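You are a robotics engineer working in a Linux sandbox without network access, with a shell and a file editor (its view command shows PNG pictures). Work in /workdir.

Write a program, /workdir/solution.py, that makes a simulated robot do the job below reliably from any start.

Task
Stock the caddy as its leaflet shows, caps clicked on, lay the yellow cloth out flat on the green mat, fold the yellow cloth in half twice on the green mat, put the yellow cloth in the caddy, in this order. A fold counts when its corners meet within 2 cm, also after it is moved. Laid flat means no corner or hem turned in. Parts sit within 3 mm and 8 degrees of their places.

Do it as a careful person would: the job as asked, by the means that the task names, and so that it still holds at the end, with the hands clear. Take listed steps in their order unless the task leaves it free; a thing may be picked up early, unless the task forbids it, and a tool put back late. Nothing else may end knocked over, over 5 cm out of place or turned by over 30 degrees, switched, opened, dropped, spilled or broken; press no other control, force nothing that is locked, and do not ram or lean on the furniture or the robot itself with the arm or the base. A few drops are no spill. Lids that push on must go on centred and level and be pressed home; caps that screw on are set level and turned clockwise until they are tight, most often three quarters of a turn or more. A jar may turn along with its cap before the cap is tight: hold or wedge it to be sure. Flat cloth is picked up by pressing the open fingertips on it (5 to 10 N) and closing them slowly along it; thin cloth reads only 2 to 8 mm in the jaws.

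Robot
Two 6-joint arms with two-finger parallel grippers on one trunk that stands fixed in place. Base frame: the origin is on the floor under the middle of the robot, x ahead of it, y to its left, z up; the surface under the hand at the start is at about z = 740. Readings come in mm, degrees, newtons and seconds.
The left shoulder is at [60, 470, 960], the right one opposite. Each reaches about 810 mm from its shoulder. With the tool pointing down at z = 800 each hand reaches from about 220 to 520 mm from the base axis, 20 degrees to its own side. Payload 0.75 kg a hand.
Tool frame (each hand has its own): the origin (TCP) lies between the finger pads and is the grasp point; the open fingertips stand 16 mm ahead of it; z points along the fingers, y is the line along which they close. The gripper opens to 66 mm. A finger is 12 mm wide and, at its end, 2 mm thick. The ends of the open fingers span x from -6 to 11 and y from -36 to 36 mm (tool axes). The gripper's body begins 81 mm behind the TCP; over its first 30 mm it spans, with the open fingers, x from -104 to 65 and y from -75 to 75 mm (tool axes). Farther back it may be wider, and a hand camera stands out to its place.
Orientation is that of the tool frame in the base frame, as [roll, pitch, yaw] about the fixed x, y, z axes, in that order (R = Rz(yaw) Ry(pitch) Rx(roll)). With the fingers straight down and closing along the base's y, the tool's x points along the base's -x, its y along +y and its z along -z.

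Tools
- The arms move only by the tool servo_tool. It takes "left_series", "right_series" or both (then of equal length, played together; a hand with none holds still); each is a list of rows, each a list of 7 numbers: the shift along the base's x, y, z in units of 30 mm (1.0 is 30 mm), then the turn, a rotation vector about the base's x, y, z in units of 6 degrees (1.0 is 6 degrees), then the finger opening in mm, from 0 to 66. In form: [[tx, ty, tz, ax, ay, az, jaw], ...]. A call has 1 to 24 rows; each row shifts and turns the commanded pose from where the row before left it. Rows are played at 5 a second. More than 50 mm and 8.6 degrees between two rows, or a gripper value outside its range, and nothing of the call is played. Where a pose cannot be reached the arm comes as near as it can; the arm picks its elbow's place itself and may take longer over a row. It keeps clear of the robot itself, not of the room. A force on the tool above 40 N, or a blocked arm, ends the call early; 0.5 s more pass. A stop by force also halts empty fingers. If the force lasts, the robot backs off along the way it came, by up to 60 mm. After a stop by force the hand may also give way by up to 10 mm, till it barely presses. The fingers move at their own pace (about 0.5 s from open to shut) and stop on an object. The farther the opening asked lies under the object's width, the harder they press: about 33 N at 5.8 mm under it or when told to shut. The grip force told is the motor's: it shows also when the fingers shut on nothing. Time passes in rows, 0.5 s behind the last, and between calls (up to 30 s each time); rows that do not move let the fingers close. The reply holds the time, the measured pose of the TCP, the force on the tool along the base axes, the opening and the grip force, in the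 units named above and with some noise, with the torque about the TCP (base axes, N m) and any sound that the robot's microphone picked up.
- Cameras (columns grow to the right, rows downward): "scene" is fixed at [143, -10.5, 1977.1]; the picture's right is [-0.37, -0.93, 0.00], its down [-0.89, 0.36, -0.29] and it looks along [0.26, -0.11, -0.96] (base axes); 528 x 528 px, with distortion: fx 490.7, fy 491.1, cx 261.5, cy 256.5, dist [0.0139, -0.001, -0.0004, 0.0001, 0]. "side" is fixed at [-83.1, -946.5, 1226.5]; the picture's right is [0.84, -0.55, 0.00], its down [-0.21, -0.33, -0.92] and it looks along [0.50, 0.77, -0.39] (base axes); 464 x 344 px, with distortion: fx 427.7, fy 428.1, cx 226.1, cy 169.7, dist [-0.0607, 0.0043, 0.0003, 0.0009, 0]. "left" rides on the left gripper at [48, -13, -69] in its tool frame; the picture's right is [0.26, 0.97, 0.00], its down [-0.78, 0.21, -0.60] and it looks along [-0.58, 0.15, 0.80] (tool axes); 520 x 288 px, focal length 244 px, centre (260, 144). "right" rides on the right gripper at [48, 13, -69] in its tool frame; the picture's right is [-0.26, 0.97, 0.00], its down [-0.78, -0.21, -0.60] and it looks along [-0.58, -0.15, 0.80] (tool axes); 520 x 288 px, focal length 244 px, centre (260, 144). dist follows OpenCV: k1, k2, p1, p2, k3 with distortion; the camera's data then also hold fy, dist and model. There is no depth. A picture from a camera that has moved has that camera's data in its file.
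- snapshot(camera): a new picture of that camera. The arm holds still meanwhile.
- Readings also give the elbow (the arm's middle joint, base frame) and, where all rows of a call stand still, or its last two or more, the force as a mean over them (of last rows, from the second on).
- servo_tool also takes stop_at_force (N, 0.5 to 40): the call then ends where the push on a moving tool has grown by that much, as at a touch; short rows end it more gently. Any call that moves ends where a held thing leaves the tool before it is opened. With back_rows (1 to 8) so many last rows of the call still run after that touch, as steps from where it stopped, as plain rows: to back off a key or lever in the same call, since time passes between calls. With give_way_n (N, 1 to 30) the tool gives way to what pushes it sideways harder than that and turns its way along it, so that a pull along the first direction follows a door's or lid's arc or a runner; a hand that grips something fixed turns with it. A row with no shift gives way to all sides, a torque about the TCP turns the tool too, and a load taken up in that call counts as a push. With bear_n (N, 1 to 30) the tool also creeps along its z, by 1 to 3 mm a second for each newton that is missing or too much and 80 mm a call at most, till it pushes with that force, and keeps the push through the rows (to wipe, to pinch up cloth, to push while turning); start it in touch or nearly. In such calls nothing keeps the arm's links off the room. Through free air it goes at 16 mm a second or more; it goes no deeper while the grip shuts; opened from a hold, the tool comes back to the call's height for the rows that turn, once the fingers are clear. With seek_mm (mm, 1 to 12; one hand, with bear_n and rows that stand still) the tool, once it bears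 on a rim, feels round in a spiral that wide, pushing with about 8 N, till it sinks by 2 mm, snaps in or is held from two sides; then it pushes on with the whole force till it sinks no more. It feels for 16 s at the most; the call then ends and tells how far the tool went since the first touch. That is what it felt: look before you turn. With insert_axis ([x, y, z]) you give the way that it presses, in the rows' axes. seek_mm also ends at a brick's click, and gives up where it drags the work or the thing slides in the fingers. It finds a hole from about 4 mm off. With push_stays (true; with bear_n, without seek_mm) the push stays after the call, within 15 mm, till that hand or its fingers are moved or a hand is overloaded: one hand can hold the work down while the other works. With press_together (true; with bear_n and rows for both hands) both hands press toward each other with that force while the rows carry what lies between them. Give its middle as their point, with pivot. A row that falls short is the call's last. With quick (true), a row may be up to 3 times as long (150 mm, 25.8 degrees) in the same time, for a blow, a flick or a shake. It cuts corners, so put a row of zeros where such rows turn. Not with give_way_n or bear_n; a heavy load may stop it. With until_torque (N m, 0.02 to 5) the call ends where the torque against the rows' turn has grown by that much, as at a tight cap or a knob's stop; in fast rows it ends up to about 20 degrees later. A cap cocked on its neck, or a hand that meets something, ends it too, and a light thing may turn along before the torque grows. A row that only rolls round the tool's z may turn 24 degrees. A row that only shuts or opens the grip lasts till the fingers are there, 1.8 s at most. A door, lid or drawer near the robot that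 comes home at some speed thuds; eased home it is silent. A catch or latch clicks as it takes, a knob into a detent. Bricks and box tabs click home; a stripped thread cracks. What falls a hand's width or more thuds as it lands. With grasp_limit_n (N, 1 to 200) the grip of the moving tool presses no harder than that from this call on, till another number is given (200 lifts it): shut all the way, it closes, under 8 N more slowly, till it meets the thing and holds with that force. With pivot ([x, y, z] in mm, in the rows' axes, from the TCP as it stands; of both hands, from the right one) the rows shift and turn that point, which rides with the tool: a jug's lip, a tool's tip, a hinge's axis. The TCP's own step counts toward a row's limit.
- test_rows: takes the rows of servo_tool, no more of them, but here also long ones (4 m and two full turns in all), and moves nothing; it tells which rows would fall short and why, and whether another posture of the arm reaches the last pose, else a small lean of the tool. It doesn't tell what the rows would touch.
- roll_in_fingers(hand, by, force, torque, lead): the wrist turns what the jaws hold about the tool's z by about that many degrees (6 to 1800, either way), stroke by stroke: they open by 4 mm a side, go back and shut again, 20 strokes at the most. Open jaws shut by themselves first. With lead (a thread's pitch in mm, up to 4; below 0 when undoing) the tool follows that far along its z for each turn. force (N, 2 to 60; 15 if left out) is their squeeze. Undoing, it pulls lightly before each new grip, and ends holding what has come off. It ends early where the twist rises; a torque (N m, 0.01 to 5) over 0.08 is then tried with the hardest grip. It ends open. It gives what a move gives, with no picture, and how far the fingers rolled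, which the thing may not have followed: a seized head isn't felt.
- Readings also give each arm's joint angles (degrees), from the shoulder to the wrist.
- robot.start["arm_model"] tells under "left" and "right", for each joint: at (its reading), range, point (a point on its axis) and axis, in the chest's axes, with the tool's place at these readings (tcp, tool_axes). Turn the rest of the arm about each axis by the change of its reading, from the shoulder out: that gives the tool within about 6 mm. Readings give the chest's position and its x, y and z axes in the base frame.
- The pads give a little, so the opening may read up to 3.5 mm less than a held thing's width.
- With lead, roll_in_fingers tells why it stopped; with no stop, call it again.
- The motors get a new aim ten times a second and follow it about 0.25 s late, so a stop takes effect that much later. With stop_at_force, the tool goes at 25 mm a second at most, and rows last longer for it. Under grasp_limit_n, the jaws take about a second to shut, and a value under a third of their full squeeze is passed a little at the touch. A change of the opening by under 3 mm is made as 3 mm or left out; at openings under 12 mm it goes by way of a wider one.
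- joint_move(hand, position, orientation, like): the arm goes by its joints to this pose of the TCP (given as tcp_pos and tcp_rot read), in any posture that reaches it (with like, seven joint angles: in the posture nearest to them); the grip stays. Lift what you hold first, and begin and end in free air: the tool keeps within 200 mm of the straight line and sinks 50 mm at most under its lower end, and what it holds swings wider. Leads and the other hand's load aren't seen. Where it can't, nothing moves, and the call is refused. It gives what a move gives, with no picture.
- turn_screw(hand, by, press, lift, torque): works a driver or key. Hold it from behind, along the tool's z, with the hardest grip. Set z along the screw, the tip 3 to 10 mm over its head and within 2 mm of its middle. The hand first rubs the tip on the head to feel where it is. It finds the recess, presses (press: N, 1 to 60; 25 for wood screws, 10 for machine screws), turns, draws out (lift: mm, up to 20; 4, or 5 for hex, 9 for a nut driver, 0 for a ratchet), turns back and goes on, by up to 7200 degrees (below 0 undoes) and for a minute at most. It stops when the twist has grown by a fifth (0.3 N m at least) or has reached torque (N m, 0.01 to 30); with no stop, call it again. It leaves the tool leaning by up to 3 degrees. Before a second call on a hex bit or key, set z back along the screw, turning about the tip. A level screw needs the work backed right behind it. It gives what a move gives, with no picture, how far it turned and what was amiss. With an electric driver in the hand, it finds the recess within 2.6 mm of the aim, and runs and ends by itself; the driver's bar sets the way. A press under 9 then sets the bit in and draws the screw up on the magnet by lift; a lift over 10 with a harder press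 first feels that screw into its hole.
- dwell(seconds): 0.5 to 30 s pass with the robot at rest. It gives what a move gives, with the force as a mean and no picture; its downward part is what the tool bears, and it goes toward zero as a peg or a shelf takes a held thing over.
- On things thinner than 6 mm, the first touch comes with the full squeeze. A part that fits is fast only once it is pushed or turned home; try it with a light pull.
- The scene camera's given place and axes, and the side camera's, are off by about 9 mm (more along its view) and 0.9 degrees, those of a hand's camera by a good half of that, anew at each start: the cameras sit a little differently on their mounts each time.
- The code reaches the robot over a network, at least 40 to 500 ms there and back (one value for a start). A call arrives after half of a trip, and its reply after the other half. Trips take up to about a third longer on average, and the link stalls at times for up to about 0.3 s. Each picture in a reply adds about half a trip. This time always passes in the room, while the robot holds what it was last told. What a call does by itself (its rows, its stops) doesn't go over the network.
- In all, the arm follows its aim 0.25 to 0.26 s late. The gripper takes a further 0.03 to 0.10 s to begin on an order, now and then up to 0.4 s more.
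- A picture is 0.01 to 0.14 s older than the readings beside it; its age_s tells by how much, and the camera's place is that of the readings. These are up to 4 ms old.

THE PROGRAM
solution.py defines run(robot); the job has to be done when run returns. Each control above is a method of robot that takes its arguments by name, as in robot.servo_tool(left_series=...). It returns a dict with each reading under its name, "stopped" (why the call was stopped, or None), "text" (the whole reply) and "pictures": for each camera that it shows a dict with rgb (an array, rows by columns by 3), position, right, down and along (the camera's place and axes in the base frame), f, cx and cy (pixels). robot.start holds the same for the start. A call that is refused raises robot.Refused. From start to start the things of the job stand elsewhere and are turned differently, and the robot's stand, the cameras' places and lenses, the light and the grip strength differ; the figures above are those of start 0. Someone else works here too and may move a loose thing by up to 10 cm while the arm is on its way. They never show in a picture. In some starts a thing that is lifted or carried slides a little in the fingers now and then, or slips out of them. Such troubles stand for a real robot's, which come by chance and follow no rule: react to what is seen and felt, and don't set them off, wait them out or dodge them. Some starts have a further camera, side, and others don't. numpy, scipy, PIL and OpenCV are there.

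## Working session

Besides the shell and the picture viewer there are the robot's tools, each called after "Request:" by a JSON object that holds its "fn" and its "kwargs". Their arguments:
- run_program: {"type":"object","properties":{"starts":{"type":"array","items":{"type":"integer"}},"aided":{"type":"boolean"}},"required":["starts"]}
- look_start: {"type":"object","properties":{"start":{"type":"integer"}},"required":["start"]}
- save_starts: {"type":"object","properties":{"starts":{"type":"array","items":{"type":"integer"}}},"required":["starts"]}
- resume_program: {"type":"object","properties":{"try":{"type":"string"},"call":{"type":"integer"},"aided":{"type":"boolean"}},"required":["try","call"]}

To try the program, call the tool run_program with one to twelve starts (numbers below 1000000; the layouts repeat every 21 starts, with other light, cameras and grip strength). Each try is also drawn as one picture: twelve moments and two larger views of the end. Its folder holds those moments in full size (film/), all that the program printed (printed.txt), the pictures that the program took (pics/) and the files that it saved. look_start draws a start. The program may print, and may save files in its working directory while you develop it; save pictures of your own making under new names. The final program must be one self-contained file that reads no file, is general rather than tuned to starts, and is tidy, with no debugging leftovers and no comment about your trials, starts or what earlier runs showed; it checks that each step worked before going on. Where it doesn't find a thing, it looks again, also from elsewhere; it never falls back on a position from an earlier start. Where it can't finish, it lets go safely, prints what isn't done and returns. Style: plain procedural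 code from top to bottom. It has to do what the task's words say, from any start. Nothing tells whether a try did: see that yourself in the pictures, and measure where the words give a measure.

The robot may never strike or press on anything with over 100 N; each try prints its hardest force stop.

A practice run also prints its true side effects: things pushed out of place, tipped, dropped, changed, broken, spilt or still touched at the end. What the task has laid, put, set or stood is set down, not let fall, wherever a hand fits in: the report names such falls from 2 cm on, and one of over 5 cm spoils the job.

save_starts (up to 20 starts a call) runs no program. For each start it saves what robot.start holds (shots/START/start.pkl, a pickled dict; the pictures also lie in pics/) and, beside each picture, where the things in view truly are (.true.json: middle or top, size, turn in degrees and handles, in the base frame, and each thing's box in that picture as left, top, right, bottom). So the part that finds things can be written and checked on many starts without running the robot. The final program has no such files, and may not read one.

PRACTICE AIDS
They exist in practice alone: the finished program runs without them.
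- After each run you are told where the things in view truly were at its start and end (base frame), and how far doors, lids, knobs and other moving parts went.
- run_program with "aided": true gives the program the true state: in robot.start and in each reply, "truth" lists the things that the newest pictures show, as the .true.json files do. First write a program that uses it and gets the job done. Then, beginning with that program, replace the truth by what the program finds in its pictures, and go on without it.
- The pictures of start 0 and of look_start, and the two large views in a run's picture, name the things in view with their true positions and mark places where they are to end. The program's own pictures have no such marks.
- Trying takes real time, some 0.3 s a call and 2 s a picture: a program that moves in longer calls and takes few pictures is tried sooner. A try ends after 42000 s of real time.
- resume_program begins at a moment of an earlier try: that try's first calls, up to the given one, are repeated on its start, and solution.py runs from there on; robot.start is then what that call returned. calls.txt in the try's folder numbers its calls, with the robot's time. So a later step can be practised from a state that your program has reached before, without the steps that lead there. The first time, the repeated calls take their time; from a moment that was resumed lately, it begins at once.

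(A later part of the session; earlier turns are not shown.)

```bash
cd /workdir && cat src/cloth.py
```

```text
# ---------------------------------------------------------------- seeing the cloth

SIDE = 294.0
CELL = 1.5
LEFTWARD = {"left": 1, "right": -1}
HEAPED, FLAT = (2, 12, 24, 36), (2,)  # the heights at which the cloth is looked for


def learn_scene():
    """Puts the scene camera right on the caddy, and finds the mat's front edge with it."""
    raw = look("scene")
    fits = [fitted_to_caddy(view, (6, 4, 2.5)) for view in aimed_at_caddy(raw, 2.5, 3)]
    view = max(fits, key=lambda fit: len(fit[1][0]))[0]
    S["model"]["scene"] = np.r_[turn_vector(raw["R"].T @ view["R"]), raw["R"].T @ (view["t"] - raw["t"])]
    learn_colour_cast("scene", [view])
    xs, ys = S["caddy"][0] + np.arange(-330, -140), S["caddy"][1] + np.arange(-100, 400, 20)
    places = np.dstack([*np.meshgrid(xs, ys), np.full((len(ys), len(xs)), TABLE)])
    mat = ndimage.minimum_filter1d(sample(mat_colour(view), project(view, places)) > 0.5, 9)
    S["front"] = np.percentile([xs[row.argmax()] - 4 for row in mat if row.any()], 30)
    dbg("scene", S["model"]["scene"], [len(f[1][0]) for f in fits], S["front"], S["caddy"])


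def on_mat(depth, aside):
    """The place on the mat so far behind its front edge and so far left of the caddy's middle."""
    return np.array([S["front"] + depth, S["caddy"][1] + aside, TABLE])


def cloth_chart(views, middle, heights, reach=330):
    """The table seen from above round a place: which cells hold the cloth, and where the first cell lies.

    A cell holds it if, at one of the heights, no view shows the mat there and one shows cloth; two must higher up."""
    steps = np.arange(-reach, reach, CELL)
    places = np.dstack([*np.meshgrid(middle[0] + steps, middle[1] + steps), np.full((len(steps),) * 2, TABLE)])
    maps = [np.dstack([(1 + colour_map(view, colour)) * view["free"] for colour in ("cloth", "mat")]).astype(np.float32)
            for view in views]
    cloth = 0
    for height in heights:
        seen = np.sort([cv2.remap(both, project(view, places + height * UP).astype(np.float32), None, cv2.INTER_LINEAR) - 1
                        for view, both in zip(views, maps)], 0)[-2:]
        agreed = seen[-1 if height == heights[0] else 0, ..., 0]
        cloth = np.maximum(cloth, np.minimum(agreed, 1 - seen[-1, ..., 1]))
    labels, count = ndimage.label(ndimage.binary_closing((cloth > 0.35) & (places[..., 0] > S["front"]), iterations=2))
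    largest = 1 + np.argmax(np.bincount(labels.ravel(), minlength=2)[1:])
    return ndimage.binary_fill_holes(labels == largest), places[0, 0]


def depth_map(chart):
    """A function that tells how far points lie inside the cloth's outline."""
    depth = CELL * (ndimage.distance_transform_edt(chart[0]) - ndimage.distance_transform_edt(~chart[0]))
    return lambda points: sample(depth, (points - chart[1])[..., :2] / CELL, -99.0)


def area_of(chart):
    """The cloth's outline as a share of its whole area."""
    return chart[0].sum() * (CELL / SIDE)**2


def middle_of(chart):
    return chart[1] + CELL * at(ndimage.center_of_mass(chart[0])[::-1], 0)


def outline_of(chart):
    """Points 2 mm apart round the cloth, anticlockwise."""
    contour = max(cv2.findContours(chart[0].astype(np.uint8), cv2.RETR_EXTERNAL, cv2.CHAIN_APPROX_NONE)[0], key=len)
    points = chart[1] + CELL * np.c_[ndimage.gaussian_filter1d(contour[::-1, 0] + 0.0, 1, axis=0, mode="wrap"), np.zeros(len(contour))]
    way = np.r_[0, np.cumsum(np.linalg.norm(np.diff(points, axis=0), axis=1))]
    return np.column_stack([np.interp(np.arange(0, way[-1], 2), way, column) for column in points.T])


def tips_of(outline):
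    """The outline's points that stick out: index, and how unlike a clean corner each is."""
    def arms(reach):
        return [(np.roll(outline, k, 0) - outline) / np.linalg.norm(np.roll(outline, k, 0) - outline, axis=1)[:, None]
                for k in (-reach, reach)]

    angles = [np.degrees(np.arctan2(np.cross(a, b)[:, 2], (a * b).sum(1))) % 360 for a, b in map(arms, (7, 14, 26))]
    sharpness = (angles[0] + angles[1]) / 2
    found = np.flatnonzero((sharpness == ndimage.minimum_filter1d(sharpness, 25, mode="wrap")) & (sharpness < 166))
    return [(i, np.mean([max(angle[i] - 97, 0.6 * (87 - angle[i]), 0) for angle in angles])) for i in found]


def rectangle_of(outline):
    """The corners, anticlockwise, of the four straight sides that fit an outline, and how far each lies off it."""
    corners = np.c_[cv2.boxPoints(cv2.minAreaRect(outline[:, :2].astype(np.float32))), np.full(4, TABLE)]
    corners = corners[np.argsort([heading(corner - corners.mean(0)) for corner in corners])]
    for width in (25, 8):
        lines = []
        for a, b in zip(corners, np.roll(corners, -1, 0)):
            share, off = (outline - a) @ (b - a) / np.sum((b - a)**2), np.cross(unit(b - a), outline - a)[:, 2]
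            near = (np.abs(share - 0.5) < 0.44) & (np.abs(off) < width)
            slope, start = np.polyfit(share[near], off[near], 1) if near.sum() > 15 else (0, 0)
            ends = [[*(end + by * np.cross(UP, unit(b - a)))[:2], 1] for end, by in ((a, start), (b, start + slope))]
            lines.append(np.cross(*ends))
        meets = np.cross(np.roll(lines, 1, 0), lines)
        corners = np.c_[meets[:, :2] / meets[:, 2:], np.full(4, TABLE)]
    rim = np.vstack([np.linspace(a, b, 60, endpoint=False) for a, b in zip(corners, np.roll(corners, -1, 0))])
    gaps = np.linalg.norm(rim[:, None] - outline, axis=2)
    return corners, max(gaps.min(1).max(), gaps.min(0).max())


def sides_of(corners):
    return np.linalg.norm(np.roll(corners, -1, 0) - corners, axis=1)


def overlook(hand, middle):
    """The cost and pose for a hand's camera to have the whole cloth in view between the fingers, from its own side."""
    camera, options = camera_in_tool(hand), []
    for azimuth in range(26, 111, 14):
        for lean in range(-8, 21, 7):
            for distance in (400, 450, 500):
                R = tool_frame(-azimuth * LEFTWARD[hand], lean)
                aim = middle - R @ [30, 24 * LEFTWARD[hand], 0]
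                pose = pose_with(camera["t"] + distance * camera["R"][:, 2], aim, R)
                options.append((strain(hand, pose) + abs(azimuth - 82) / 5 + abs(lean) / 3 + abs(distance - 480) / 12, pose))
    return min(options, key=lambda option: option[0])


def find_cloth():
    """Looks at the cloth with the scene camera and the hands' cameras. Returns the views and its middle."""
    swing(PARKED, OPEN)
    views = [look("scene")]
    for search in (None, on_mat(200, 300), on_mat(200, 560), on_mat(170, 0)):
        if search is not None:
            hand = "left" if search[1] > S["caddy"][1] + 100 else "right"
            views.append(look_from(hand, overlook(hand, search)[1]))
        chart = cloth_chart(views, on_mat(250, 270), (10,), 520)
        if area_of(chart) > 0.05:
            break
    else:
        raise Stuck("the cloth is nowhere to be seen")
    middle = middle_of(chart)
    for _ in range(2):
        options = {hand: overlook(hand, middle) for hand in HANDS}
        hands = [hand for hand in HANDS if options[hand][0] < 150]
        swing({hand: options[hand][1] if hand in hands else PARKED[hand] for hand in HANDS}, OPEN)
        views += [look(hand) for hand in hands]
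        aimed, middle = middle, middle_of(cloth_chart(views, middle, (10,)))
        if np.linalg.norm(middle - aimed) < 14:
            break
    return views, middle


def shows_cloth(places):
    """The share of these places at which the scene camera sees the cloth."""
    view = look("scene")
    return sample(colour_map(view, "cloth"), project(view, places)).mean()


def has_moved(views, middle, hands):
    """True if these hands' cameras now see bare mat where the views showed the cloth."""
    before = ndimage.binary_erosion(cloth_chart(views, middle, HEAPED)[0], iterations=7)
    now = cloth_chart(views + [look(hand) for hand in hands], middle, HEAPED)[0]
    dbg("lost", round((before & ~now).sum() * CELL**2))
    return (before & ~now).sum() * CELL**2 > 400


# ---------------------------------------------------------------- handling the cloth

FINGERTIP = np.array([5.0, 0, TIP])
PINCH_OPENING = 50.0
SHUT = 1.0  # the opening asked for on cloth: a harder squeeze would crease it
GRIPPER = np.vstack(gripper_pieces(PINCH_OPENING))
LEVEL_HOLD = {hand: tool_frame(-87 * side, 6) for hand, side in LEFTWARD.items()}  # for an edge held from left to right


def tip_pose(place, azimuth, lean):
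    """The pose that puts the lowest part of the fingers' ends at a place."""
    return pose_with(FINGERTIP + [np.clip(lean / 3, -5, 5), 0, 0], place, tool_frame(azimuth, lean))


def tip_of(hand):
    p, R = tool_pose(hand)
    return p + R @ FINGERTIP


def holds(hand):
    return SHUT + 0.6 < reading(hand, "gripper_width") < 25


def effort(hand, pose):
    """How awkward a pose is for an arm, and how near the stocked caddy: 0 when easy, over 100 when out of the question."""
    cost = strain(hand, pose) + 6 * max(0, joints_at(hand, pose)[1] - 63)
    return cost if cost > 100 else cost + 12 * max(0, 10 - clearance(GRIPPER @ pose[1].T + pose[0]))


def stance(hand, places, azimuth):
    """How awkward it is to have the fingertips at these places with this azimuth, and the best lean for it."""
    return min((lean / 4 + max(effort(hand, tip_pose(place, azimuth, lean)) for place in places), lean) for lean in range(0, 41, 5))


def keep_apart(poses):
    """True if the two grippers keep clear of each other at these poses."""
    clouds = [GRIPPER[::3] @ R.T + p for p, R in poses.values()]
    return np.linalg.norm(clouds[0][:, None] - clouds[1], axis=2).min() > 45


def hover(poses, opening):
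    return swing({hand: shifted(pose, 110 * UP) for hand, pose in poses.items()}, opening)


def touch_down(poses, force):
    """Brings the fingertips down on the cloth and has them bear on it. False if something was in the way."""
    return all(follow({hand: [shifted(pose, height * UP)] for hand, pose in poses.items()}, step=26)
               for height in (28, 10, 1)) and press(poses, force)


def lift_off(hands, by=110):
    follow({hand: [shifted(tool_pose(hand), by * UP)] for hand in hands}, step=30)


def close_on_cloth(hands):
    """Closes the fingers slowly and gently. True if all these hands then hold something."""
    jaws = np.arange(SHUT, max(S["jaw"][hand] for hand in hands) - 3, 4)[::-1]
    send({hand: np.array([[*(-0.004 * UP), 0, 0, 0, jaw] for jaw in jaws]) for hand in hands}, grasp_limit_n=12)
    still(hands, [SHUT] * 2)
    dbg("pinch", [(h, tip_of(h), reading(h, "gripper_width")) for h in hands])
    return all(holds(hand) for hand in hands)


def pinch(poses, force=7):
    """Presses the open fingertips on the cloth at these poses and closes them along it. True if all hold it."""
    return touch_down(poses, force) and close_on_cloth(poses)


def shift_with_fingers(hand, shift, jaws, **options):
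    """Shifts the tool evenly, keeping its push, while the fingers go through these openings."""
    pose, q = tool_pose(hand), true_joints(hand)
    shares = np.linspace(0, 1, len(jaws) + 1)[1:]
    rows = rows_for(hand, [joints_at(hand, shifted(pose, share * shift), q) for share in shares], S["push"][hand])
    rows[:, 6], S["jaw"][hand] = jaws, jaws[-1]
    send({hand: rows}, **options)


def let_go(hands, opening=34, rise=110):
    """Opens the fingers and draws them back along their own line."""
    still(hands, np.linspace(12, opening, 4))
    follow({hand: [shifted(tool_pose(hand), -25 * tool_pose(hand)[1][:, 2])] for hand in hands}, step=14)
    lift_off(hands, rise)


def slide(strokes, force=6):
    """Presses shut fingertips on the cloth and draws it along. A stroke is a list of places for a hand."""
    starts = {}
    for hand, stroke in strokes.items():
        (cost, lean), azimuth = min((stance(hand, stroke, radial(hand, stroke[0]) + by), radial(hand, stroke[0]) + by)
                                    for by in (0, 25, -25, 50, -50))
        if cost < 150:
            starts[hand] = tip_pose(stroke[0], azimuth, lean)
    if starts and hover(starts, 0):
        if touch_down(starts, force):
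            follow({hand: [shifted(tool_pose(hand), place - strokes[hand][0]) for place in strokes[hand][1:]] for hand in starts},
                   step=8, push=-force * UP)
            dbg("slid", [(h, tip_of(h) - strokes[h][-1]) for h in starts])
        lift_off(starts)


def held_line():
    """The middle of the line between both hands' fingertips, the yaw square to it, and half its length."""
    left, right = tip_of("left"), tip_of("right")
    return (left + right) / 2, wrap(heading(left - right) - 90), np.linalg.norm(left - right) / 2


def stretch():
    """Draws the hands apart until the cloth between them holds them back."""
    for step in range(16):
        _, yaw, before = held_line()
        done = follow({hand: [shifted(tool_pose(hand), 7 * side * towards(yaw + 90))] for hand, side in LEFTWARD.items()})
        half = held_line()[2]
        if not done or step and half - before < 4.5 or half > 0.62 * SIDE:
            break
    dbg("stretched", step, round(2 * half))


def carried(hand, place, R):
    """A pose with the fingertips at a place, tipped away from the shoulder as far as the arm's reach asks."""
    across = np.cross(towards(radial(hand, place)), UP)
    for by in range(0, 60, 2):
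        pose = pose_with(FINGERTIP, place, turn(by * across) @ R)
        if wrist_span(hand, pose) < 578:
            break
    return pose


def line_poses(middle, yaw, half, frames=LEVEL_HOLD):
    """Poses for both hands at the ends of a line (its middle, the yaw square to it, half its length), tipped clear of each other."""
    for by in range(0, 46, 3):
        poses = {hand: carried(hand, middle + side * half * towards(yaw + 90), turn(-side * by * towards(yaw)) @ frames[hand])
                 for hand, side in LEFTWARD.items()}
        if keep_apart(poses):
            break
    return poses


def carry(stations, step=28):
    """Leads both hands through stations, each of which has a pose for either."""
    return follow({hand: [station[hand] for station in stations] for hand in HANDS}, step=step)


def trail(end, direction, length, tilt=0, run_up=0):
    """The way, with the fingers' tilt, that lays down what hangs so far from the fingertips and ends at a place.

    Over the run-up only the hem touches and is drawn along."""
    return [(end - back * direction + height * UP, share * tilt) for back, height, share in (
        (1.1 * length + run_up, length + 25, 0), (1.08 * length + run_up, length, 0), (0.88 * length, 0.82 * length, 0.3),
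        (0.45 * length, 0.34 * length + 8, 0.8), (0.18 * length, 0.1 * length + 16, 1), (0, 20, 1))]


def set_down(hands):
    """Lowers whatever these hands hold of the cloth onto the mat, and lets go."""
    for hand in hands:
        if holds(hand):
            (_, R), tip, goal = tool_pose(hand), tip_of(hand), on_mat(150, 280 + 70 * LEFTWARD[hand])
            if tip[2] > TABLE + 30:
                go(hand, *[carried(hand, at(goal, z), tool_frame(radial(hand, goal), 0)) for z in (max(tip[2], TABLE + 150), TABLE + 35)], step=28)
        let_go([hand])
        swing({hand: PARKED[hand]}, OPEN)
```

```bash
cd /workdir && cat src/motion.py src/kin.py src/main.py exp/h1.py exp/g1.py exp/g2.py exp/cl.py devlog.py b.sh
```

```text
# ---------------------------------------------------------------- moving the arms

PLAY = np.array([0.05, 0.55, 0.45, 0.15, 0.15, 0.0])  # how far each joint trails its command through friction
STIFFNESS = np.array([5.0, 5, 4, 2.5, 2, 2.5])  # N m for each degree that a joint is held back


class Stuck(Exception):
    """The step at hand cannot be carried on."""


def call(tool, **arguments):
    try:
        reply = getattr(S["robot"], tool)(**arguments)
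    except S["robot"].Refused as refusal:
        raise Stuck(f"{tool} was refused: {refusal}")
    if "time" in reply:
        S["reading"] = reply
    return reply


def reading(hand, name):
    return S["reading"][f"{hand}_{name}"]


def read_joints(hand):
    mirror = 1 if hand == "right" else -1
    return np.delete(reading(hand, "joint angles"), 2) * np.array([mirror, 1, 1, mirror, 1, mirror])


def tool_pose(hand):
    """Where the tool truly is: the readings with the calibration applied."""
    q, model = read_joints(hand), S["model"][hand]
    p, R = chain(hand, q + model[:6])[2]
    return p + model[6:9] + reading(hand, "tcp_pos") - chain(hand, q)[2][0], R


def true_joints(hand):
    return joints_at(hand, tool_pose(hand), read_joints(hand))


def joints_at(hand, pose, near=None):
    return joints_for(hand, (pose[0] - S["model"][hand][6:9], pose[1]), near)


def wrist_span(hand, pose):
    return np.linalg.norm(pose[0] - HAND_LENGTH * pose[1][:, 2] - SHOULDER[hand] - S["model"][hand][6:9])


def reachable(hand, pose):
    return within_limits(hand, joints_at(hand, pose))


def command_for(hand, q):
    """The pose to ask for so that the joints stand at q, against their friction and the push that is wanted."""
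    axes, points, (tcp, _) = chain(hand, q)
    give = np.cross(axes, tcp - points) @ S["push"][hand] / 1000 / STIFFNESS
    return chain(hand, q - S["model"][hand][:6] + PLAY * S["play"][hand] + give)[2]


def rows_for(hand, joints, push=None):
    """Rows that lead a hand from where it is through these joint angles, building up a push (N) on the way."""
    q, rows = true_joints(hand), []
    last = command_for(hand, q)
    pushes = np.linspace(S["push"][hand], np.zeros(3) if push is None else push, len(joints) + 1)[1:]
    for goal, S["push"][hand] in zip(joints, pushes):
        S["play"][hand] = np.clip(S["play"][hand] + (goal - q) / 0.15, -1, 1)
        q, pose = goal, command_for(hand, goal)
        rows.append(np.r_[(pose[0] - last[0]) / 30, turn_vector(pose[1] @ last[1].T) / 6, S["jaw"][hand]])
        last = pose
    return np.array(rows)


def send(rows, **options):
    """Plays rows for one hand or both. True if all of them ran."""
    count = len(next(iter(rows.values())))
    split = {hand: [] for hand in rows}
    for i in range(count):
        parts = max(int(max(np.linalg.norm(r[i, :3]) * 30 / 49, np.linalg.norm(r[i, 3:6]) * 6 / 8.4)) + 1
                    for r in rows.values())
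        for hand, r in rows.items():
            split[hand] += [[float(v) for v in (*(r[i, :6] / parts), r[i, 6])]] * parts
    for first in range(0, len(next(iter(split.values()))), 24):
        series = {hand + "_series": r[first:first + 24] for hand, r in split.items()}
        reply = call("servo_tool", **series, **options)
        S["sounds"] += " ".join(str(value) for key, value in reply.items() if "sound" in key or "heard" in key)
        if reply["stopped"] or any("out of reach" in key for key in reply):
            dbg("STOP", reply["stopped"], [(k, v) for k, v in reply.items() if "out of reach" in k])
            for hand in rows:
                S["play"][hand], S["push"][hand] = np.zeros(6), np.zeros(3)
            return False
    return True


def steps_between(a, b, step):
    turned = np.linalg.norm(turn_vector(b[1] @ a[1].T))
    return int(max(np.linalg.norm(b[0] - a[0]) / step, turned / min(7.0, step / 3))) + 1


def follow(paths, step=38.0, jaws=None, rest=0, push=None, **options):
    """Moves hands in straight lines through their lists of poses, in time with each other, then rests for some rows."""
    S["jaw"].update(jaws or {})
    last = {hand: tool_pose(hand) for hand in paths}
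    joints = {hand: [true_joints(hand)] for hand in paths}
    for goals in zip(*paths.values()):
        goals = dict(zip(paths, goals))
        count = max(steps_between(last[hand], goals[hand], step) for hand in paths)
        for hand in paths:
            for k in range(1, count + 1):
                joints[hand].append(joints_at(hand, blend(last[hand], goals[hand], k / count), joints[hand][-1]))
        last = goals
    return send({hand: rows_for(hand, q[1:] + q[-1:] * rest, push) for hand, q in joints.items()}, **options)


def go(hand, *poses, jaw=None, **options):
    return follow({hand: poses}, jaws=None if jaw is None else {hand: jaw}, **options)


def sweep(goals):
    """Moves hands by their joints, straight from where these stand to where they must. True if all rows ran."""
    ends = {hand: (true_joints(hand), joints_at(hand, pose)) for hand, pose in goals.items()}
    count = 1
    for hand, (a, b) in ends.items():
        way = [chain(hand, a + (b - a) * s)[2] for s in np.linspace(0, 1, 7)]
        count = max(count, int(6 * max(max(np.linalg.norm(v[0] - u[0]) / 44,
                                           np.linalg.norm(turn_vector(v[1] @ u[1].T)) / 7.8)
                                       for u, v in zip(way, way[1:]))) + 1)
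    shares = np.arange(1, count + 1)[:, None] / count
    return send({hand: rows_for(hand, a + (b - a) * shares) for hand, (a, b) in ends.items()})


def swing(goals, jaw=None):
    """Moves hands through free air by their joints, which also unwinds the wrists. True if they have got there."""
    def astray(hand):
        return np.abs(true_joints(hand) - joints_at(hand, goals[hand])).max()

    if jaw is not None:
        S["jaw"].update({hand: jaw for hand in goals})
    if goals and not sweep(goals):
        for hand in [*goals, *goals]:
            if astray(hand) > 4:
                sweep({hand: goals[hand]})
    for hand in goals:
        if astray(hand) > 25:
            q = joints_at(hand, goals[hand]) - S["model"][hand][:6]
            p, R = chain(hand, q)[2]
            mirror = 1 if hand == "right" else -1
            like = np.insert(q * np.array([mirror, 1, 1, mirror, 1, mirror]), 2, 0.0)
            try:
                call("joint_move", hand=hand, position=p.tolist(), like=like.tolist(),
                     orientation=Rotation.from_matrix(R).as_euler("xyz", degrees=True).tolist())
            except Stuck:
                return False
    return all(astray(hand) < 8 for hand in goals)


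def press(hands, force):
    """Has hands that touch something bear straight down on it with this force, without sliding."""
    return send({hand: rows_for(hand, [true_joints(hand)] * 3, -force * UP) for hand in hands})


def still(hands, jaws, **options):
    """Rows that only work the fingers, one for each opening in `jaws`."""
    for hand in hands:
        S["jaw"][hand] = jaws[-1]
    return send({hand: np.c_[np.zeros((len(jaws), 6)), jaws] for hand in hands}, **options)


def shifted(pose, by):
    return pose[0] + by, pose[1]


def pose_with(point, place, R):
    """The pose that brings a point given in the tool's frame to a place."""
    return place - R @ point, R

import numpy as np
import cv2
from scipy import ndimage
from scipy.optimize import least_squares
from scipy.spatial.transform import Rotation

# Lengths are in mm and angles in degrees. A pose is a pair (position, rotation matrix).

HANDS = ("left", "right")
TABLE = 740.0
UP = np.array([0.0, 0.0, 1.0])
SHOULDER = {"left": np.array([60.0, 470.0, 960.0]), "right": np.array([60.0, -470.0, 960.0])}
UPPER_ARM = np.array([59.55, 0.0, 300.0])
FOREARM = 300.0
HAND_LENGTH = 199.7
FLANGE_TO_TOOL = np.array([[0.0, 0, 1], [0, 1, 0], [-1, 0, 0]])
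JOINT_LOW = np.array([-170, -100, 20, -170, -100, -170])
JOINT_HIGH = np.array([170, 67, 172, 170, 122, 170])
OPEN = 66.0
TIP = 16.0

S = {}  # what the program knows at the moment: readings, commands, calibration, places of things


# ---------------------------------------------------------------- geometry and kinematics

def unit(v):
    return np.asarray(v, float) / max(np.linalg.norm(v), 1e-9)


def wrap(angle):
    return (angle + 180.0) % 360.0 - 180.0


def heading(v):
    return np.degrees(np.arctan2(v[1], v[0]))


def towards(angle):
    return np.array([np.cos(np.radians(angle)), np.sin(np.radians(angle)), 0.0])


def at(xy, z):
    return np.array([xy[0], xy[1], z], float)


def turn(vector):
    return cv2.Rodrigues(np.radians(np.asarray(vector, float)))[0]


def turn_vector(R):
    return Rotation.from_matrix(R).as_rotvec(degrees=True)


def tool_frame(azimuth, lean, roll=0.0):
    """Fingers leaning from straight down towards azimuth; without roll they close along a level line."""
    return turn([0, 0, azimuth]) @ turn([0, -lean, 0]) @ turn([0, 0, roll]) @ np.diag([-1.0, 1, -1])


def chain(hand, q):
    """Axes of the six joints, a point on each, and the tool's pose."""
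    R = turn([0, 0, q[0]])
    axes = [UP, R[:, 1], R[:, 1]]
    elbow = SHOULDER[hand] + R @ turn([0, q[1], 0]) @ UPPER_ARM
    R = R @ turn([0, q[1] + q[2] - 90, 0])
    wrist = elbow + FOREARM * R[:, 0]
    axes.append(R[:, 0])
    R = R @ turn([q[3], 0, 0])
    axes.append(R[:, 1])
    R = R @ turn([0, q[4], 0]) @ turn([q[5], 0, 0])
    axes.append(R[:, 0])
    points = [SHOULDER[hand], SHOULDER[hand], elbow, wrist, wrist, wrist]
    return np.array(axes), np.array(points), (wrist + HAND_LENGTH * R[:, 0], R @ FLANGE_TO_TOOL)


def joints_for(hand, pose, near=None):
    """Joint angles for a pose, elbow up, with the wrist turned nearest to `near`."""
    p, R = pose
    d = p - HAND_LENGTH * R[:, 2] - SHOULDER[hand]
    upper, span = np.linalg.norm(UPPER_ARM), np.linalg.norm(d)
    rise = np.degrees(np.arctan2(d[2], np.hypot(d[0], d[1])))
    at_shoulder = np.degrees(np.arccos(np.clip((upper**2 + span**2 - FOREARM**2) / (2 * upper * span), -1, 1)))
    at_wrist = np.degrees(np.arccos(np.clip((FOREARM**2 + span**2 - upper**2) / (2 * FOREARM * span), -1, 1)))
    q0 = heading(d)
    q1 = np.degrees(np.arctan2(UPPER_ARM[2], UPPER_ARM[0])) - rise - at_shoulder
    q2 = at_wrist - rise + 90 - q1
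    M = (turn([0, 0, q0]) @ turn([0, at_wrist - rise, 0])).T @ R @ FLANGE_TO_TOOL.T
    q3, q5 = np.degrees([np.arctan2(M[1, 0], -M[2, 0]), np.arctan2(M[0, 1], M[0, 2])])
    q4 = np.degrees(np.arccos(np.clip(M[0, 0], -1, 1)))
    options = [np.array([q0, q1, q2, q3, q4, q5]), np.array([q0, q1, q2, q3 + 180, -q4, q5 + 180])]
    if near is None:
        options[1][3:] = wrap(options[1][3:])
        return min(options, key=lambda q: abs(q[3]))
    return min((near + wrap(q - near) for q in options), key=lambda q: np.abs(q - near).sum())


def within_limits(hand, q):
    read = q - S["model"][hand][:6]
    return bool(np.all(read >= JOINT_LOW) and np.all(read <= JOINT_HIGH))


def blend(a, b, s):
    return a[0] + s * (b[0] - a[0]), turn(s * turn_vector(b[1] @ a[1].T)) @ a[1]

# ---------------------------------------------------------------- the job

def prepare():
    """Finds the caddy, calibrates both arms and the scene camera on it, and finds the parts."""
    swing(PARKED, OPEN)
    S["caddy"], views = search_caddy(look("scene"))[0], []
    for hand in ("right", "left"):
        for _ in range(3):
            seen, fitting = calibrate(hand, hand == "right")
            if fitting >= 3:
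                break
        if fitting < 2:
            raise Stuck("the caddy was not found")
        views += seen + survey(hand)
        swing({hand: PARKED[hand]})
    S["leaflet"] = S["caddy"][0] + 158
    learn_scene()
    note_parts(views)


def run(robot):
    begin(robot)
    try:
        prepare()
        for name in PROFILES:
            stock(name)
        rise("right", 930)
        stow_cloth()
        print("The caddy is stocked, and the cloth lies folded in it.")
    except Stuck as problem:
        left_over = [name for name in PROFILES if name not in S["seated"]] + ["cloth"]
        print(f"Not finished: {problem}. Still to be put in the caddy: {', '.join(left_over)}.")
    try:
        for hand in HANDS:
            rise(hand, 930)
        swing(PARKED, OPEN)
    except Stuck as problem:
        print(f"The hands could not be drawn back: {problem}.")
def run(robot):
    quick_prepare(robot); learn_scene(); S['seated'] = list(PROFILES)
    S.update(until=470, lead=40, slack={1: 4, 2: 99})
    try:
        while not (again_until(fold_first, spread_cloth(), spread_cloth)
                   and again_until(fold_second, see_folded(1), lambda: see_folded(1))): dbg('fold: AGAIN')
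        again_until(put_in_caddy, see_folded(2), lambda: see_folded(2))
        see_folded(2)
    except Stuck as e: print(e)
    swing(PARKED, OPEN); shots(); report('END')
NAMES=dict(bottle='blue spray bottle',tube='swab tube',brush='yellow dusting brush',puffer='red air puffer',cap='orange spray cap',lid='green swab lid')
KNOWN={}
def remember():
    for t in LOG.truth or []: KNOWN[t['name']]=t
def true_off(name):
    t,c=true(NAMES[name]),true('white cleaning')
    if t and c: return (np.array(t['centre'])-c['centre'])[:2]-HOLES[CLOSES.get(name,name)],t['centre'][2]-height_of(name)/2-740-SEAT_HEIGHT[name],t.get('tilt')
def W(p):
    return from_caddy(np.array(p,float)-at(KNOWN['c0'],TABLE),KNOWN['caddy0'])
def report(tag):
    remember(); c=KNOWN.get('yellow cloth')
    if c and 'c0' in KNOWN: dbg(tag,W(c['own_corners']).round().astype(int).tolist(),c['lies_open'],c['top_z'],[reading(h,'gripper_width') for h in HANDS])
    else: dbg(tag,[[0,0,740]],0,740)
def shots():
    look('scene')
    try: look('side')
    except Stuck: pass
def setup(robot):
    begin(robot); remember(); prepare(); remember()
    if 'white cleaning caddy' in KNOWN: KNOWN['c0']=KNOWN['white cleaning caddy']['centre'][:2]; KNOWN['caddy0']=S['caddy'].copy()
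def run(robot):
    setup(robot)
    k=int(robot.start['left_tcp_pos'][0]*10)%2
    S.update(rounds=13, asym=(0,22)[k], slacks=lambda a:{1:(1.5,99,99,99,99)[a],2:99}); print('asym',S['asym'])
    for name in PROFILES:
        try: stock(name)
        except Stuck as e: print(e)
        dbg("DONE", name, true_off(name))
    rise("right", 930); print('stocked',S['seated'])
    try: stow_cloth(); print('stowed')
    except Stuck as e: print(e)
    swing(PARKED,OPEN); look_from('right', viewpoint('right', from_caddy(np.array([-29., 0, 10])), 10, 25, 380)); report('END')
NAMES=dict(bottle='blue spray bottle',tube='swab tube',brush='yellow dusting brush',puffer='red air puffer',cap='orange spray cap',lid='green swab lid')
KNOWN={}
def true_off(name): return None
def remember():
    for t in LOG.truth or []: KNOWN[t['name']]=t
def W(p):
    return from_caddy(np.array(p,float)-at(KNOWN['c0'],TABLE))
def corners():
    remember(); return W(KNOWN['yellow cloth']['own_corners'])
def report(tag):
    remember(); c=KNOWN['yellow cloth']
    dbg(tag,corners().round().astype(int).tolist(),c['lies_open'],c['top_z'],[reading(h,'gripper_width') for h in HANDS],{k:v for k,v in c.items() if k not in ('name','centre','corners','top_z','own_corners','lies_open','box')} or '')
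def quick_prepare(robot,clear=True):
    begin(robot); S.update(feet={},seated=[]); remember()
    e=TAB[str([int(v) for v in KNOWN['yellow cloth']['centre'][:2]])]; KNOWN.update(e['things']); KNOWN['start']=e['start']
    KNOWN['c0']=KNOWN['white cleaning caddy']['centre'][:2]; S['caddy']=np.array(e['caddy'])
    for h in HANDS: S['model'][h]=np.array(e[h][0]); S['gain'][h]=np.array(e[h][1])
    S['leaflet']=S['caddy'][0]+158; swing(PARKED,OPEN)
    if not clear: return
    k=0
    for n,full in NAMES.items():
        if full in KNOWN and KNOWN[full]['centre'][1]>KNOWN['c0'][1]+60:
            f=at(W(KNOWN[full]['centre']),TABLE); az=radial('right',f)
            lean=next(l for l in range(0,50,5) if strain('right',shifted(grip_pose(n,f,az,l),110*UP))<100)
            g=grip_pose(n,f,az,lean); rise('right',900); swing({'right':(at(g[0],900),g[1])},OPEN); descend('right',g,(30,0)); still(['right'],[0]); rise('right',930)
            swing({'right':(np.array([480,S['caddy'][1]-230,900.]),tool_frame(0,0))}); still(['right'],[OPEN]); k+=1
    rise('right',930); swing(PARKED,OPEN)
def lean_for(hand,places,az,least=0):
    return next((l for l in range(least,60,3) if all(strain(hand,tip_pose(p,az,l))<100 and np.linalg.norm(tip_pose(p,az,l)[0]-HAND_LENGTH*tool_frame(az,l)[:,2]-SHOULDER[hand])<585 for p in places)),45)
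def shots():
    look('scene')
    try: look('side')
    except Stuck: pass
def overview(cy):
    swing(PARKED,OPEN); shots()
    look_from('left',viewpoint('left',np.array([430,cy,TABLE]),-45,-15,480)); swing({'left':PARKED['left']})
def release(hands,up=60):
    still(hands,[25]); follow({h:[shifted(tool_pose(h),up*UP)] for h in hands})

# ---- dev logging (not part of the final program)
import pickle as _pk
class _Log:
    def __init__(s, r):
        s._r = r; s.Refused = r.Refused; s.start = r.start; s.n = 0; s.truth = r.start.get('truth'); s.t = 0
        s._g = open('state.pkl', 'wb'); s._f = open('log.pkl', 'wb'); s._w('start', {}, r.start)
    def _w(s, name, kw, rep):
        _pk.dump((s.n, name, kw, rep), s._f); s._f.flush()
    def __getattr__(s, name):
        f = getattr(s._r, name)
        def g(**kw):
            rep = f(**kw); s.n += 1
            if rep.get('truth'): s.truth = rep['truth']
            s.t = rep.get('time', s.t)
            s._w(name, kw, rep)
            _pk.dump((s.n, ({k: v for k, v in S.items() if k not in ('robot', 'fingers', 'FIT', 'views', 'slacks')}, globals().get('KNOWN'))), s._g); s._g.flush()
            return rep
        return g
_run = run
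def run(robot):
    import builtins
    lg = _Log(robot)
    globals()['LOG'] = lg
    globals()['print'] = lambda *a, **k: builtins.print('[%d %.0fs]' % (lg.n, lg.t), *a, flush=True, **k)
    np.set_printoptions(precision=1, suppress=True, linewidth=200)
    _run(lg)
def dbg(*a):
    import builtins
    with open('dbg.txt','a') as f: builtins.print('[%d %.0fs]' % (LOG.n, LOG.t), *a, file=f)
def true(name):
    for t in LOG.truth or []:
        if name in t['name']: return t
def restore(robot):
    import base64
    st, known = min(_pk.loads(base64.b64decode(_STATE)), key=lambda e: abs(e[0] - robot.start['time']))[1]
    S.clear(); S.update(st); S['robot'] = robot
    if 'time' in robot.start: S['reading'] = robot.start
    if known: KNOWN.update(known)
#!/bin/sh
# b.sh exp/x.py : library + experiment -> solution.py
cd /workdir; L=""; for m in kin cam motion calib survey parts stock cloth fold main; do [ -f src/$m.py ] && L="$L src/$m.py"; done
python3 build.py $L "$@"
python3 lint.py
```

```bash
cd /workdir && for s in 3 9 11 1; do echo "== $s"; grep -n -A14 "^.*pinched" runs/038_start$s/dbg.txt | cut -c1-330 | head -40; done
```

```text
== 3
56:[208 365s] pinched [[479, 255, 747], [477, 252, 741], [467, -35, 741], [469, -22, 768]] 0.49 768.0 [4.8, 65.5] 
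57-[208 365s]   lean 30 tip [ 4.5 36.   0. ] end [410. -43. 740.] far [406. 254. 740.]
58-[209 368s] STOP None [('left hand out of reach, approached as far as the arm can', "row 9 (row 9: the arm can't take that pose from this posture; short by 6.0 mm and 2.0 degrees)")]
59-[209 368s] mid [[479, 255, 747], [477, 252, 741], [474, 65, 814], [477, 87, 829]] 0.34 829.0 [4.1, 65.5] 
60-[210 368s]   left behind 0.0
61-[210 368s] fold: back
62-[211 369s] STOP None [('left hand out of reach, approached as far as the arm can', "row 1 (row 1: the arm can't take that pose from this posture; short by 11.0 mm and 4.0 degrees)")]
63-[219 380s] FOLD1 [[479, 255, 747], [477, 252, 741], [483, 123, 745], [468, 139, 744]] 0.37 759.0 [66.0, 65.5] 
64-[219 380s]   area 0 flaw 4.2 [156. 210. 143. 210.] [[333.0, 45.0], [488.0, 45.0], [477.0, 254.0], [334.0, 254.0]]
65-[219 380s] fold: AGAIN
66-[224 388s] see 0 [[479, 255, 747], [477, 252, 741], [483, 123, 745], [468, 139, 744]] 0.37 759.0 [66.0, 65.5] 
67-[224 388s]   area 0.37 flaw 5.4 [156. 211. 145. 212.]
68-[224 388s]   hem 35 True
69-[224 388s]   grips [('left', array([444., 229.]), -87), ('right', array([451.,  69.]), 81)]
70-[227 391s] lost 0
== 9
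65:[282 429s] pinched [[425, 260, 743], [430, 257, 743], [412, -29, 763], [415, -32, 742]] 0.47 783.0 [3.1, 66.1] 
66-[282 429s]   lean 20 tip [ 7.8 35.8  0. ] end [366. -41. 740.] far [360. 260. 740.]
67-[283 432s] STOP None [('left hand out of reach, approached as far as the arm can', "row 9 (row 9: the arm can't take that pose from this posture; short by 4.0 mm and 2.0 degrees)")]
68-[283 432s] mid [[425, 260, 743], [430, 257, 743], [400, 140, 827], [395, 52, 810]] 0.34 855.0 [2.8, 66.1] 
69-[284 432s]   left behind 0.0
70-[284 432s] fold: back
71-[285 434s] STOP None [('left hand out of reach, approached as far as the arm can', "row 4 (row 4: the arm can't take that pose from this posture; short by 10.0 mm and 6.0 degrees)")]
72-[296 445s] FOLD1 [[425, 260, 743], [430, 257, 743], [385, 145, 747], [406, 37, 741]] 0.41 794.0 [65.5, 66.1] 
73-[296 445s]   area 0 flaw 30.6 [142. 258. 150. 248.] [[293.0, 12.0], [434.0, 2.0], [434.0, 260.0], [284.0, 259.0]]
74-[296 445s] fold: AGAIN
75-[304 454s] see 0 [[425, 260, 743], [430, 257, 743], [385, 145, 747], [406, 37, 741]] 0.41 794.0 [65.5, 66.1] 
76-[304 454s]   area 0.42 flaw 31.4 [142. 259. 153. 245.]
77-[304 454s]   hem 45 True
78-[304 454s]   grips [('left', array([395., 244.]), -90), ('right', array([393.,  28.]), 97)]
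79-[307 456s] lost 0
== 11
76:[290 498s] pinched [[398, -29, 753], [432, 257, 741], [433, 260, 742], [417, -28, 761]] 0.48 770.0 [2.6, 65.5] 
77-[290 498s]   lean 25 tip [ 8.7 33.1  0. ] end [358. -39. 740.] far [361. 262. 740.]
78-[291 501s] STOP None [('left hand out of reach, approached as far as the arm can', "row 10 (row 10: the arm can't take that pose from this posture; short by 13.0 mm and 4.0 degrees)")]
79-[291 501s] mid [[396, 75, 840], [432, 257, 741], [433, 260, 742], [405, 129, 806]] 0.35 845.0 [2.6, 65.5] 
80-[292 501s]   left behind 0.0
81-[292 501s] fold: back
82-[293 503s] STOP None [('left hand out of reach, approached as far as the arm can', "row 5 (row 5: the arm can't take that pose from this posture; short by 10.0 mm and 4.0 degrees)")]
83-[295 506s] STOP None [('left hand out of reach, approached as far as the arm can', "row 2 (row 2: the arm can't take that pose from this posture; short by 9.0 mm and 0.0 degrees)")]
84-[296 507s] STOP None [('left hand out of reach, approached as far as the arm can', "row 1 (row 1: the arm can't take that pose from this posture; short by 31.0 mm and 1.0 degrees)")]
85-[301 512s] FOLD1 [[427, 109, 772], [432, 257, 741], [433, 259, 742], [411, 132, 744]] 0.37 772.0 [65.5, 65.5] 
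86-[301 512s]   area 0 flaw 7.8 [152. 221. 149. 201.] [[285.0, 61.0], [436.0, 41.0], [434.0, 262.0], [285.0, 262.0]]
87-[301 512s] fold: AGAIN
88-[306 519s] see 0 [[427, 109, 772], [432, 257, 741], [433, 259, 742], [411, 132, 744]] 0.37 772.0 [65.5, 65.5] 
89-[306 519s]   area 0.37 flaw 7.5 [152. 221. 152. 201.]
90-[309 523s] END [[427, 109, 772], [432, 257, 741], [433, 259, 742], [411, 132, 744]] 0.37 772.0 [65.5, 65.5] 
== 1
40:[153 302s] pinched [[391, -35, 743], [414, 255, 747], [412, 262, 741], [396, -31, 741]] 0.47 764.0 [8.0, 65.5] 
41-[153 302s]   lean 10 tip [ 5.2 35.8  0. ] end [346. -40. 740.] far [341. 259. 740.]
42-[155 305s] mid [[406, 111, 831], [414, 255, 747], [412, 262, 741], [390, -30, 741]] 0.41 835.0 [2.4, 65.5] 
43-[156 305s]   left behind 0.2669662
44-[156 305s] fold: back
45-[165 321s] FOLD1 [[403, -42, 741], [416, 248, 746], [412, 262, 741], [394, -33, 741]] 0.48 763.0 [66.1, 65.5] 
46-[165 321s]   area 0 flaw 17.7 [137. 296. 149. 289.] [[274.0, -31.0], [411.0, -36.0], [417.0, 259.0], [268.0, 257.0]]
47-[165 321s] fold: AGAIN
48-[170 329s] see 0 [[403, -42, 741], [416, 248, 746], [412, 262, 741], [394, -33, 741]] 0.48 763.0 [66.1, 65.5] 
49-[170 329s]   area 0.49 flaw 17.5 [139. 300. 150. 288.]
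50-[170 329s]   hem 27 True
51-[170 329s]   grips [('left', array([378., 244.]), -91), ('right', array([368., -12.]), 81)]
52-[173 332s] lost 0
53-[179 346s] pinch [('left', array([378.1, 241.9, 741. ]), 5.6), ('right', array([370.9, -12.3, 739.7]), 3.8)]
54-[182 352s] stretched 1 265
```

```bash
cd /workdir && cat t34.py | head -40; cat dev.py | head -60; cat build.py
```

```text
# dry run of the motion planning with a perfect arm
from offl import *
import offl,time;offl.QUIET=True
V,K=views_of('runs/032_start41',['scene'],430,433)
for h in HANDS: S['model'][h]=np.zeros(15)
for cad,front in (((500,-260),255),((500,-160),255),((550,-260),305),((500,-310),255)):
    S['caddy']=np.array([*cad,0.]);S['front']=front;S['leaflet']=cad[0]+158
    start = on_mat(112, max(165, -80 - S["caddy"][1]))
    print(cad,'trail',[round(effort('left',carried('left',p,tool_frame(radial('left',p),0)))) for p,_ in trail(start + 352 * towards(81), towards(81), 320)])
    for half in (55,70,90,115,135,170):
        t=time.time();r=[laying_way(towards(a),half) for a in (0,180)]
        print(' half',half,[w and [max(round(effort(h,s[h])) for s in w) for h in HANDS]+[all(keep_apart(s) for s in w)] for w in r],round(time.time()-t,1))
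    end = at([S["front"] + 50, max(110, S["caddy"][1] + 278)], TABLE)
    way = [line_poses(place, 0, 134, {hand: turn([0, -tilt, 0]) @ LEVEL_HOLD[hand] for hand in HANDS}) for place, tilt in trail(end, towards(180), 125, 20, 70)]
    print(' fold1',[[round(effort(h,s[h])) for s in way] for h in HANDS])
import pickle,glob,numpy as np,cv2
np.set_printoptions(precision=2,suppress=True,linewidth=200)
def rundir(n):
    return glob.glob('/workdir/runs/%03d_*'%int(n))[0] if str(n).isdigit() else n
def load(n):
    out=[]
    with open(rundir(n)+'/log.pkl','rb') as f:
        while True:
            try: out.append(pickle.load(f))
            except Exception: break
    return out
def pics(n,cam=None):
    out=[];last=None
    for i,name,kw,rep in load(n):
        if 'time' in rep: last=rep
        for c,p in (rep.get('pictures') or {}).items():
            if cam is None or c in cam:
                p=dict(p);p['n']=i;p['cam']=c;p['read']=last;p['truth']=rep.get('truth');out.append(p)
    return out
def montage(ims,path,cols=3,scale=1,labels=None):
    o=[]
    h=max(i.shape[0] for i in ims);w=max(i.shape[1] for i in ims)
    for k,im in enumerate(ims):
        if im.ndim==2: im=np.dstack([im]*3)
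        b=np.zeros((h,w,3),np.uint8);b[:im.shape[0],:im.shape[1]]=im
        b=cv2.resize(b,None,fx=scale,fy=scale,interpolation=cv2.INTER_CUBIC if scale>1 else cv2.INTER_AREA)
        b=np.ascontiguousarray(b[:,:,::-1])
        if labels: cv2.putText(b,str(labels[k]),(4,18),0,0.6,(255,0,255),2)
        o.append(b)
    while len(o)%cols:o.append(np.zeros_like(o[0]))
    cv2.imwrite(path,np.vstack([np.hstack(o[i:i+cols]) for i in range(0,len(o),cols)]),[cv2.IMWRITE_JPEG_QUALITY,92])
def up(p):
    return np.ascontiguousarray(p['rgb'][::-1,::-1]) if p['cam'] in('left','right') else p['rgb'].copy()
def tr(p,name):
    for t in (p.get('truth') or []):
        if name in t['name']: return t
import sys,pickle,base64
args=sys.argv[1:];extra=''
if '--resume' in args:
    i=args.index('--resume');rest=args[i+1:];args=args[:i];sts=[]
    for run,n in zip(rest[::2],map(int,rest[1::2])):
        with open(f'/workdir/runs/{run}/state.pkl','rb') as f:
            while True:
                try: k,v=pickle.load(f)
                except EOFError: break
                if k<=n: st=v
        sts.append((float([l for l in open(f'/workdir/runs/{run}/calls.txt') if l.split()[0]==str(n)][0].split()[1]),st))
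    extra=f'\n_STATE={base64.b64encode(pickle.dumps(sts))!r}\n'
s=''.join(open(f).read()+'\n' for f in args)+extra+open('/workdir/devlog.py').read()
compile(s,'solution.py','exec')
open('/workdir/solution.py','w').write(s)
```

```bash
cd /workdir && cat > t40.py <<'E'
import sys,pickle,numpy as np
np.set_printoptions(precision=1,suppress=True,linewidth=200)
def load(d):
    out=[]
    with open(f'runs/{d}/log.pkl','rb') as f:
        while True:
            try: e=pickle.load(f)
            except EOFError: break
            e[3].pop('pictures',None); out.append(e)
    return out
for a in sys.argv[1:]:
    d,lo,hi=a.split(':'); L=load(d)
    for n,name,kw,rep in L:
        if int(lo)<=n<=int(hi) and name=='servo_tool':
            h='left' if 'left_series' in kw else 'right'
            print(d,n,len(kw[h+'_series']),rep[h+'_joint angles'],rep[h+'_tcp_pos'],rep[h+'_gripper_width'],rep[h+'_contact_force'],rep['stopped'])
E
python3 t40.py 038_start3:207:211 038_start9:281:285 038_start11:289:293
```

```text
038_start3 207 13 [62.4, 58.3, 0.0, 58.3, -33.8, 57.8, 76.3] [415.3, -6.8, 758.9] 4.8 [7.1, -16.6, 0.4] None
038_start3 208 2 [62.4, 58.3, 0.0, 58.4, -33.8, 57.7, 76.3] [415.2, -6.5, 759.0] 4.8 [3.9, -11.6, 1.6] None
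038_start3 209 10 [47.3, 26.9, 0.0, 111.5, -87.9, 3.5, 143.8] [422.0, 96.2, 827.1] 4.1 [5.5, -7.3, -6.6] None
038_start3 211 12 [47.1, 26.6, 0.0, 111.9, -95.5, 3.1, 151.4] [421.2, 96.3, 828.8] 4.1 [5.6, -7.7, -6.8] None
038_start9 281 13 [62.6, 55.7, 0.0, 60.2, -22.6, 63.0, 74.7] [379.2, 3.3, 761.5] 3.1 [6.8, -15.6, -0.7] None
038_start9 282 2 [62.6, 55.7, 0.0, 60.2, -22.6, 63.0, 74.7] [379.2, 3.5, 761.5] 3.1 [6.9, -14.9, -0.3] None
038_start9 283 10 [47.1, 22.6, 0.0, 116.3, 54.8, 8.7, 3.7] [371.8, 98.6, 828.2] 2.8 [6.6, -6.7, -5.6] None
038_start9 285 12 [46.8, 21.3, 0.0, 117.3, 69.0, 8.2, -9.9] [373.3, 97.6, 837.6] 2.4 [-4.7, 5.0, 2.3] None
038_start11 289 13 [65.7, 52.9, 0.0, 67.5, -30.5, 55.6, 81.0] [367.0, -5.4, 762.4] 2.6 [3.3, -10.7, -0.4] None
038_start11 290 2 [65.7, 52.9, 0.0, 67.5, -30.5, 55.6, 81.0] [367.0, -5.4, 762.6] 2.6 [3.1, -8.9, -0.2] None
038_start11 291 11 [51.0, 21.4, 0.0, 119.1, -46.0, 1.0, 104.6] [365.1, 97.9, 830.8] 2.6 [6.3, -9.2, -6.4] None
038_start11 293 13 [50.5, 20.5, 0.0, 120.1, -2.3, -1.7, 60.1] [366.9, 97.6, 837.6] 2.6 [-5.7, 6.9, 1.7] None
```

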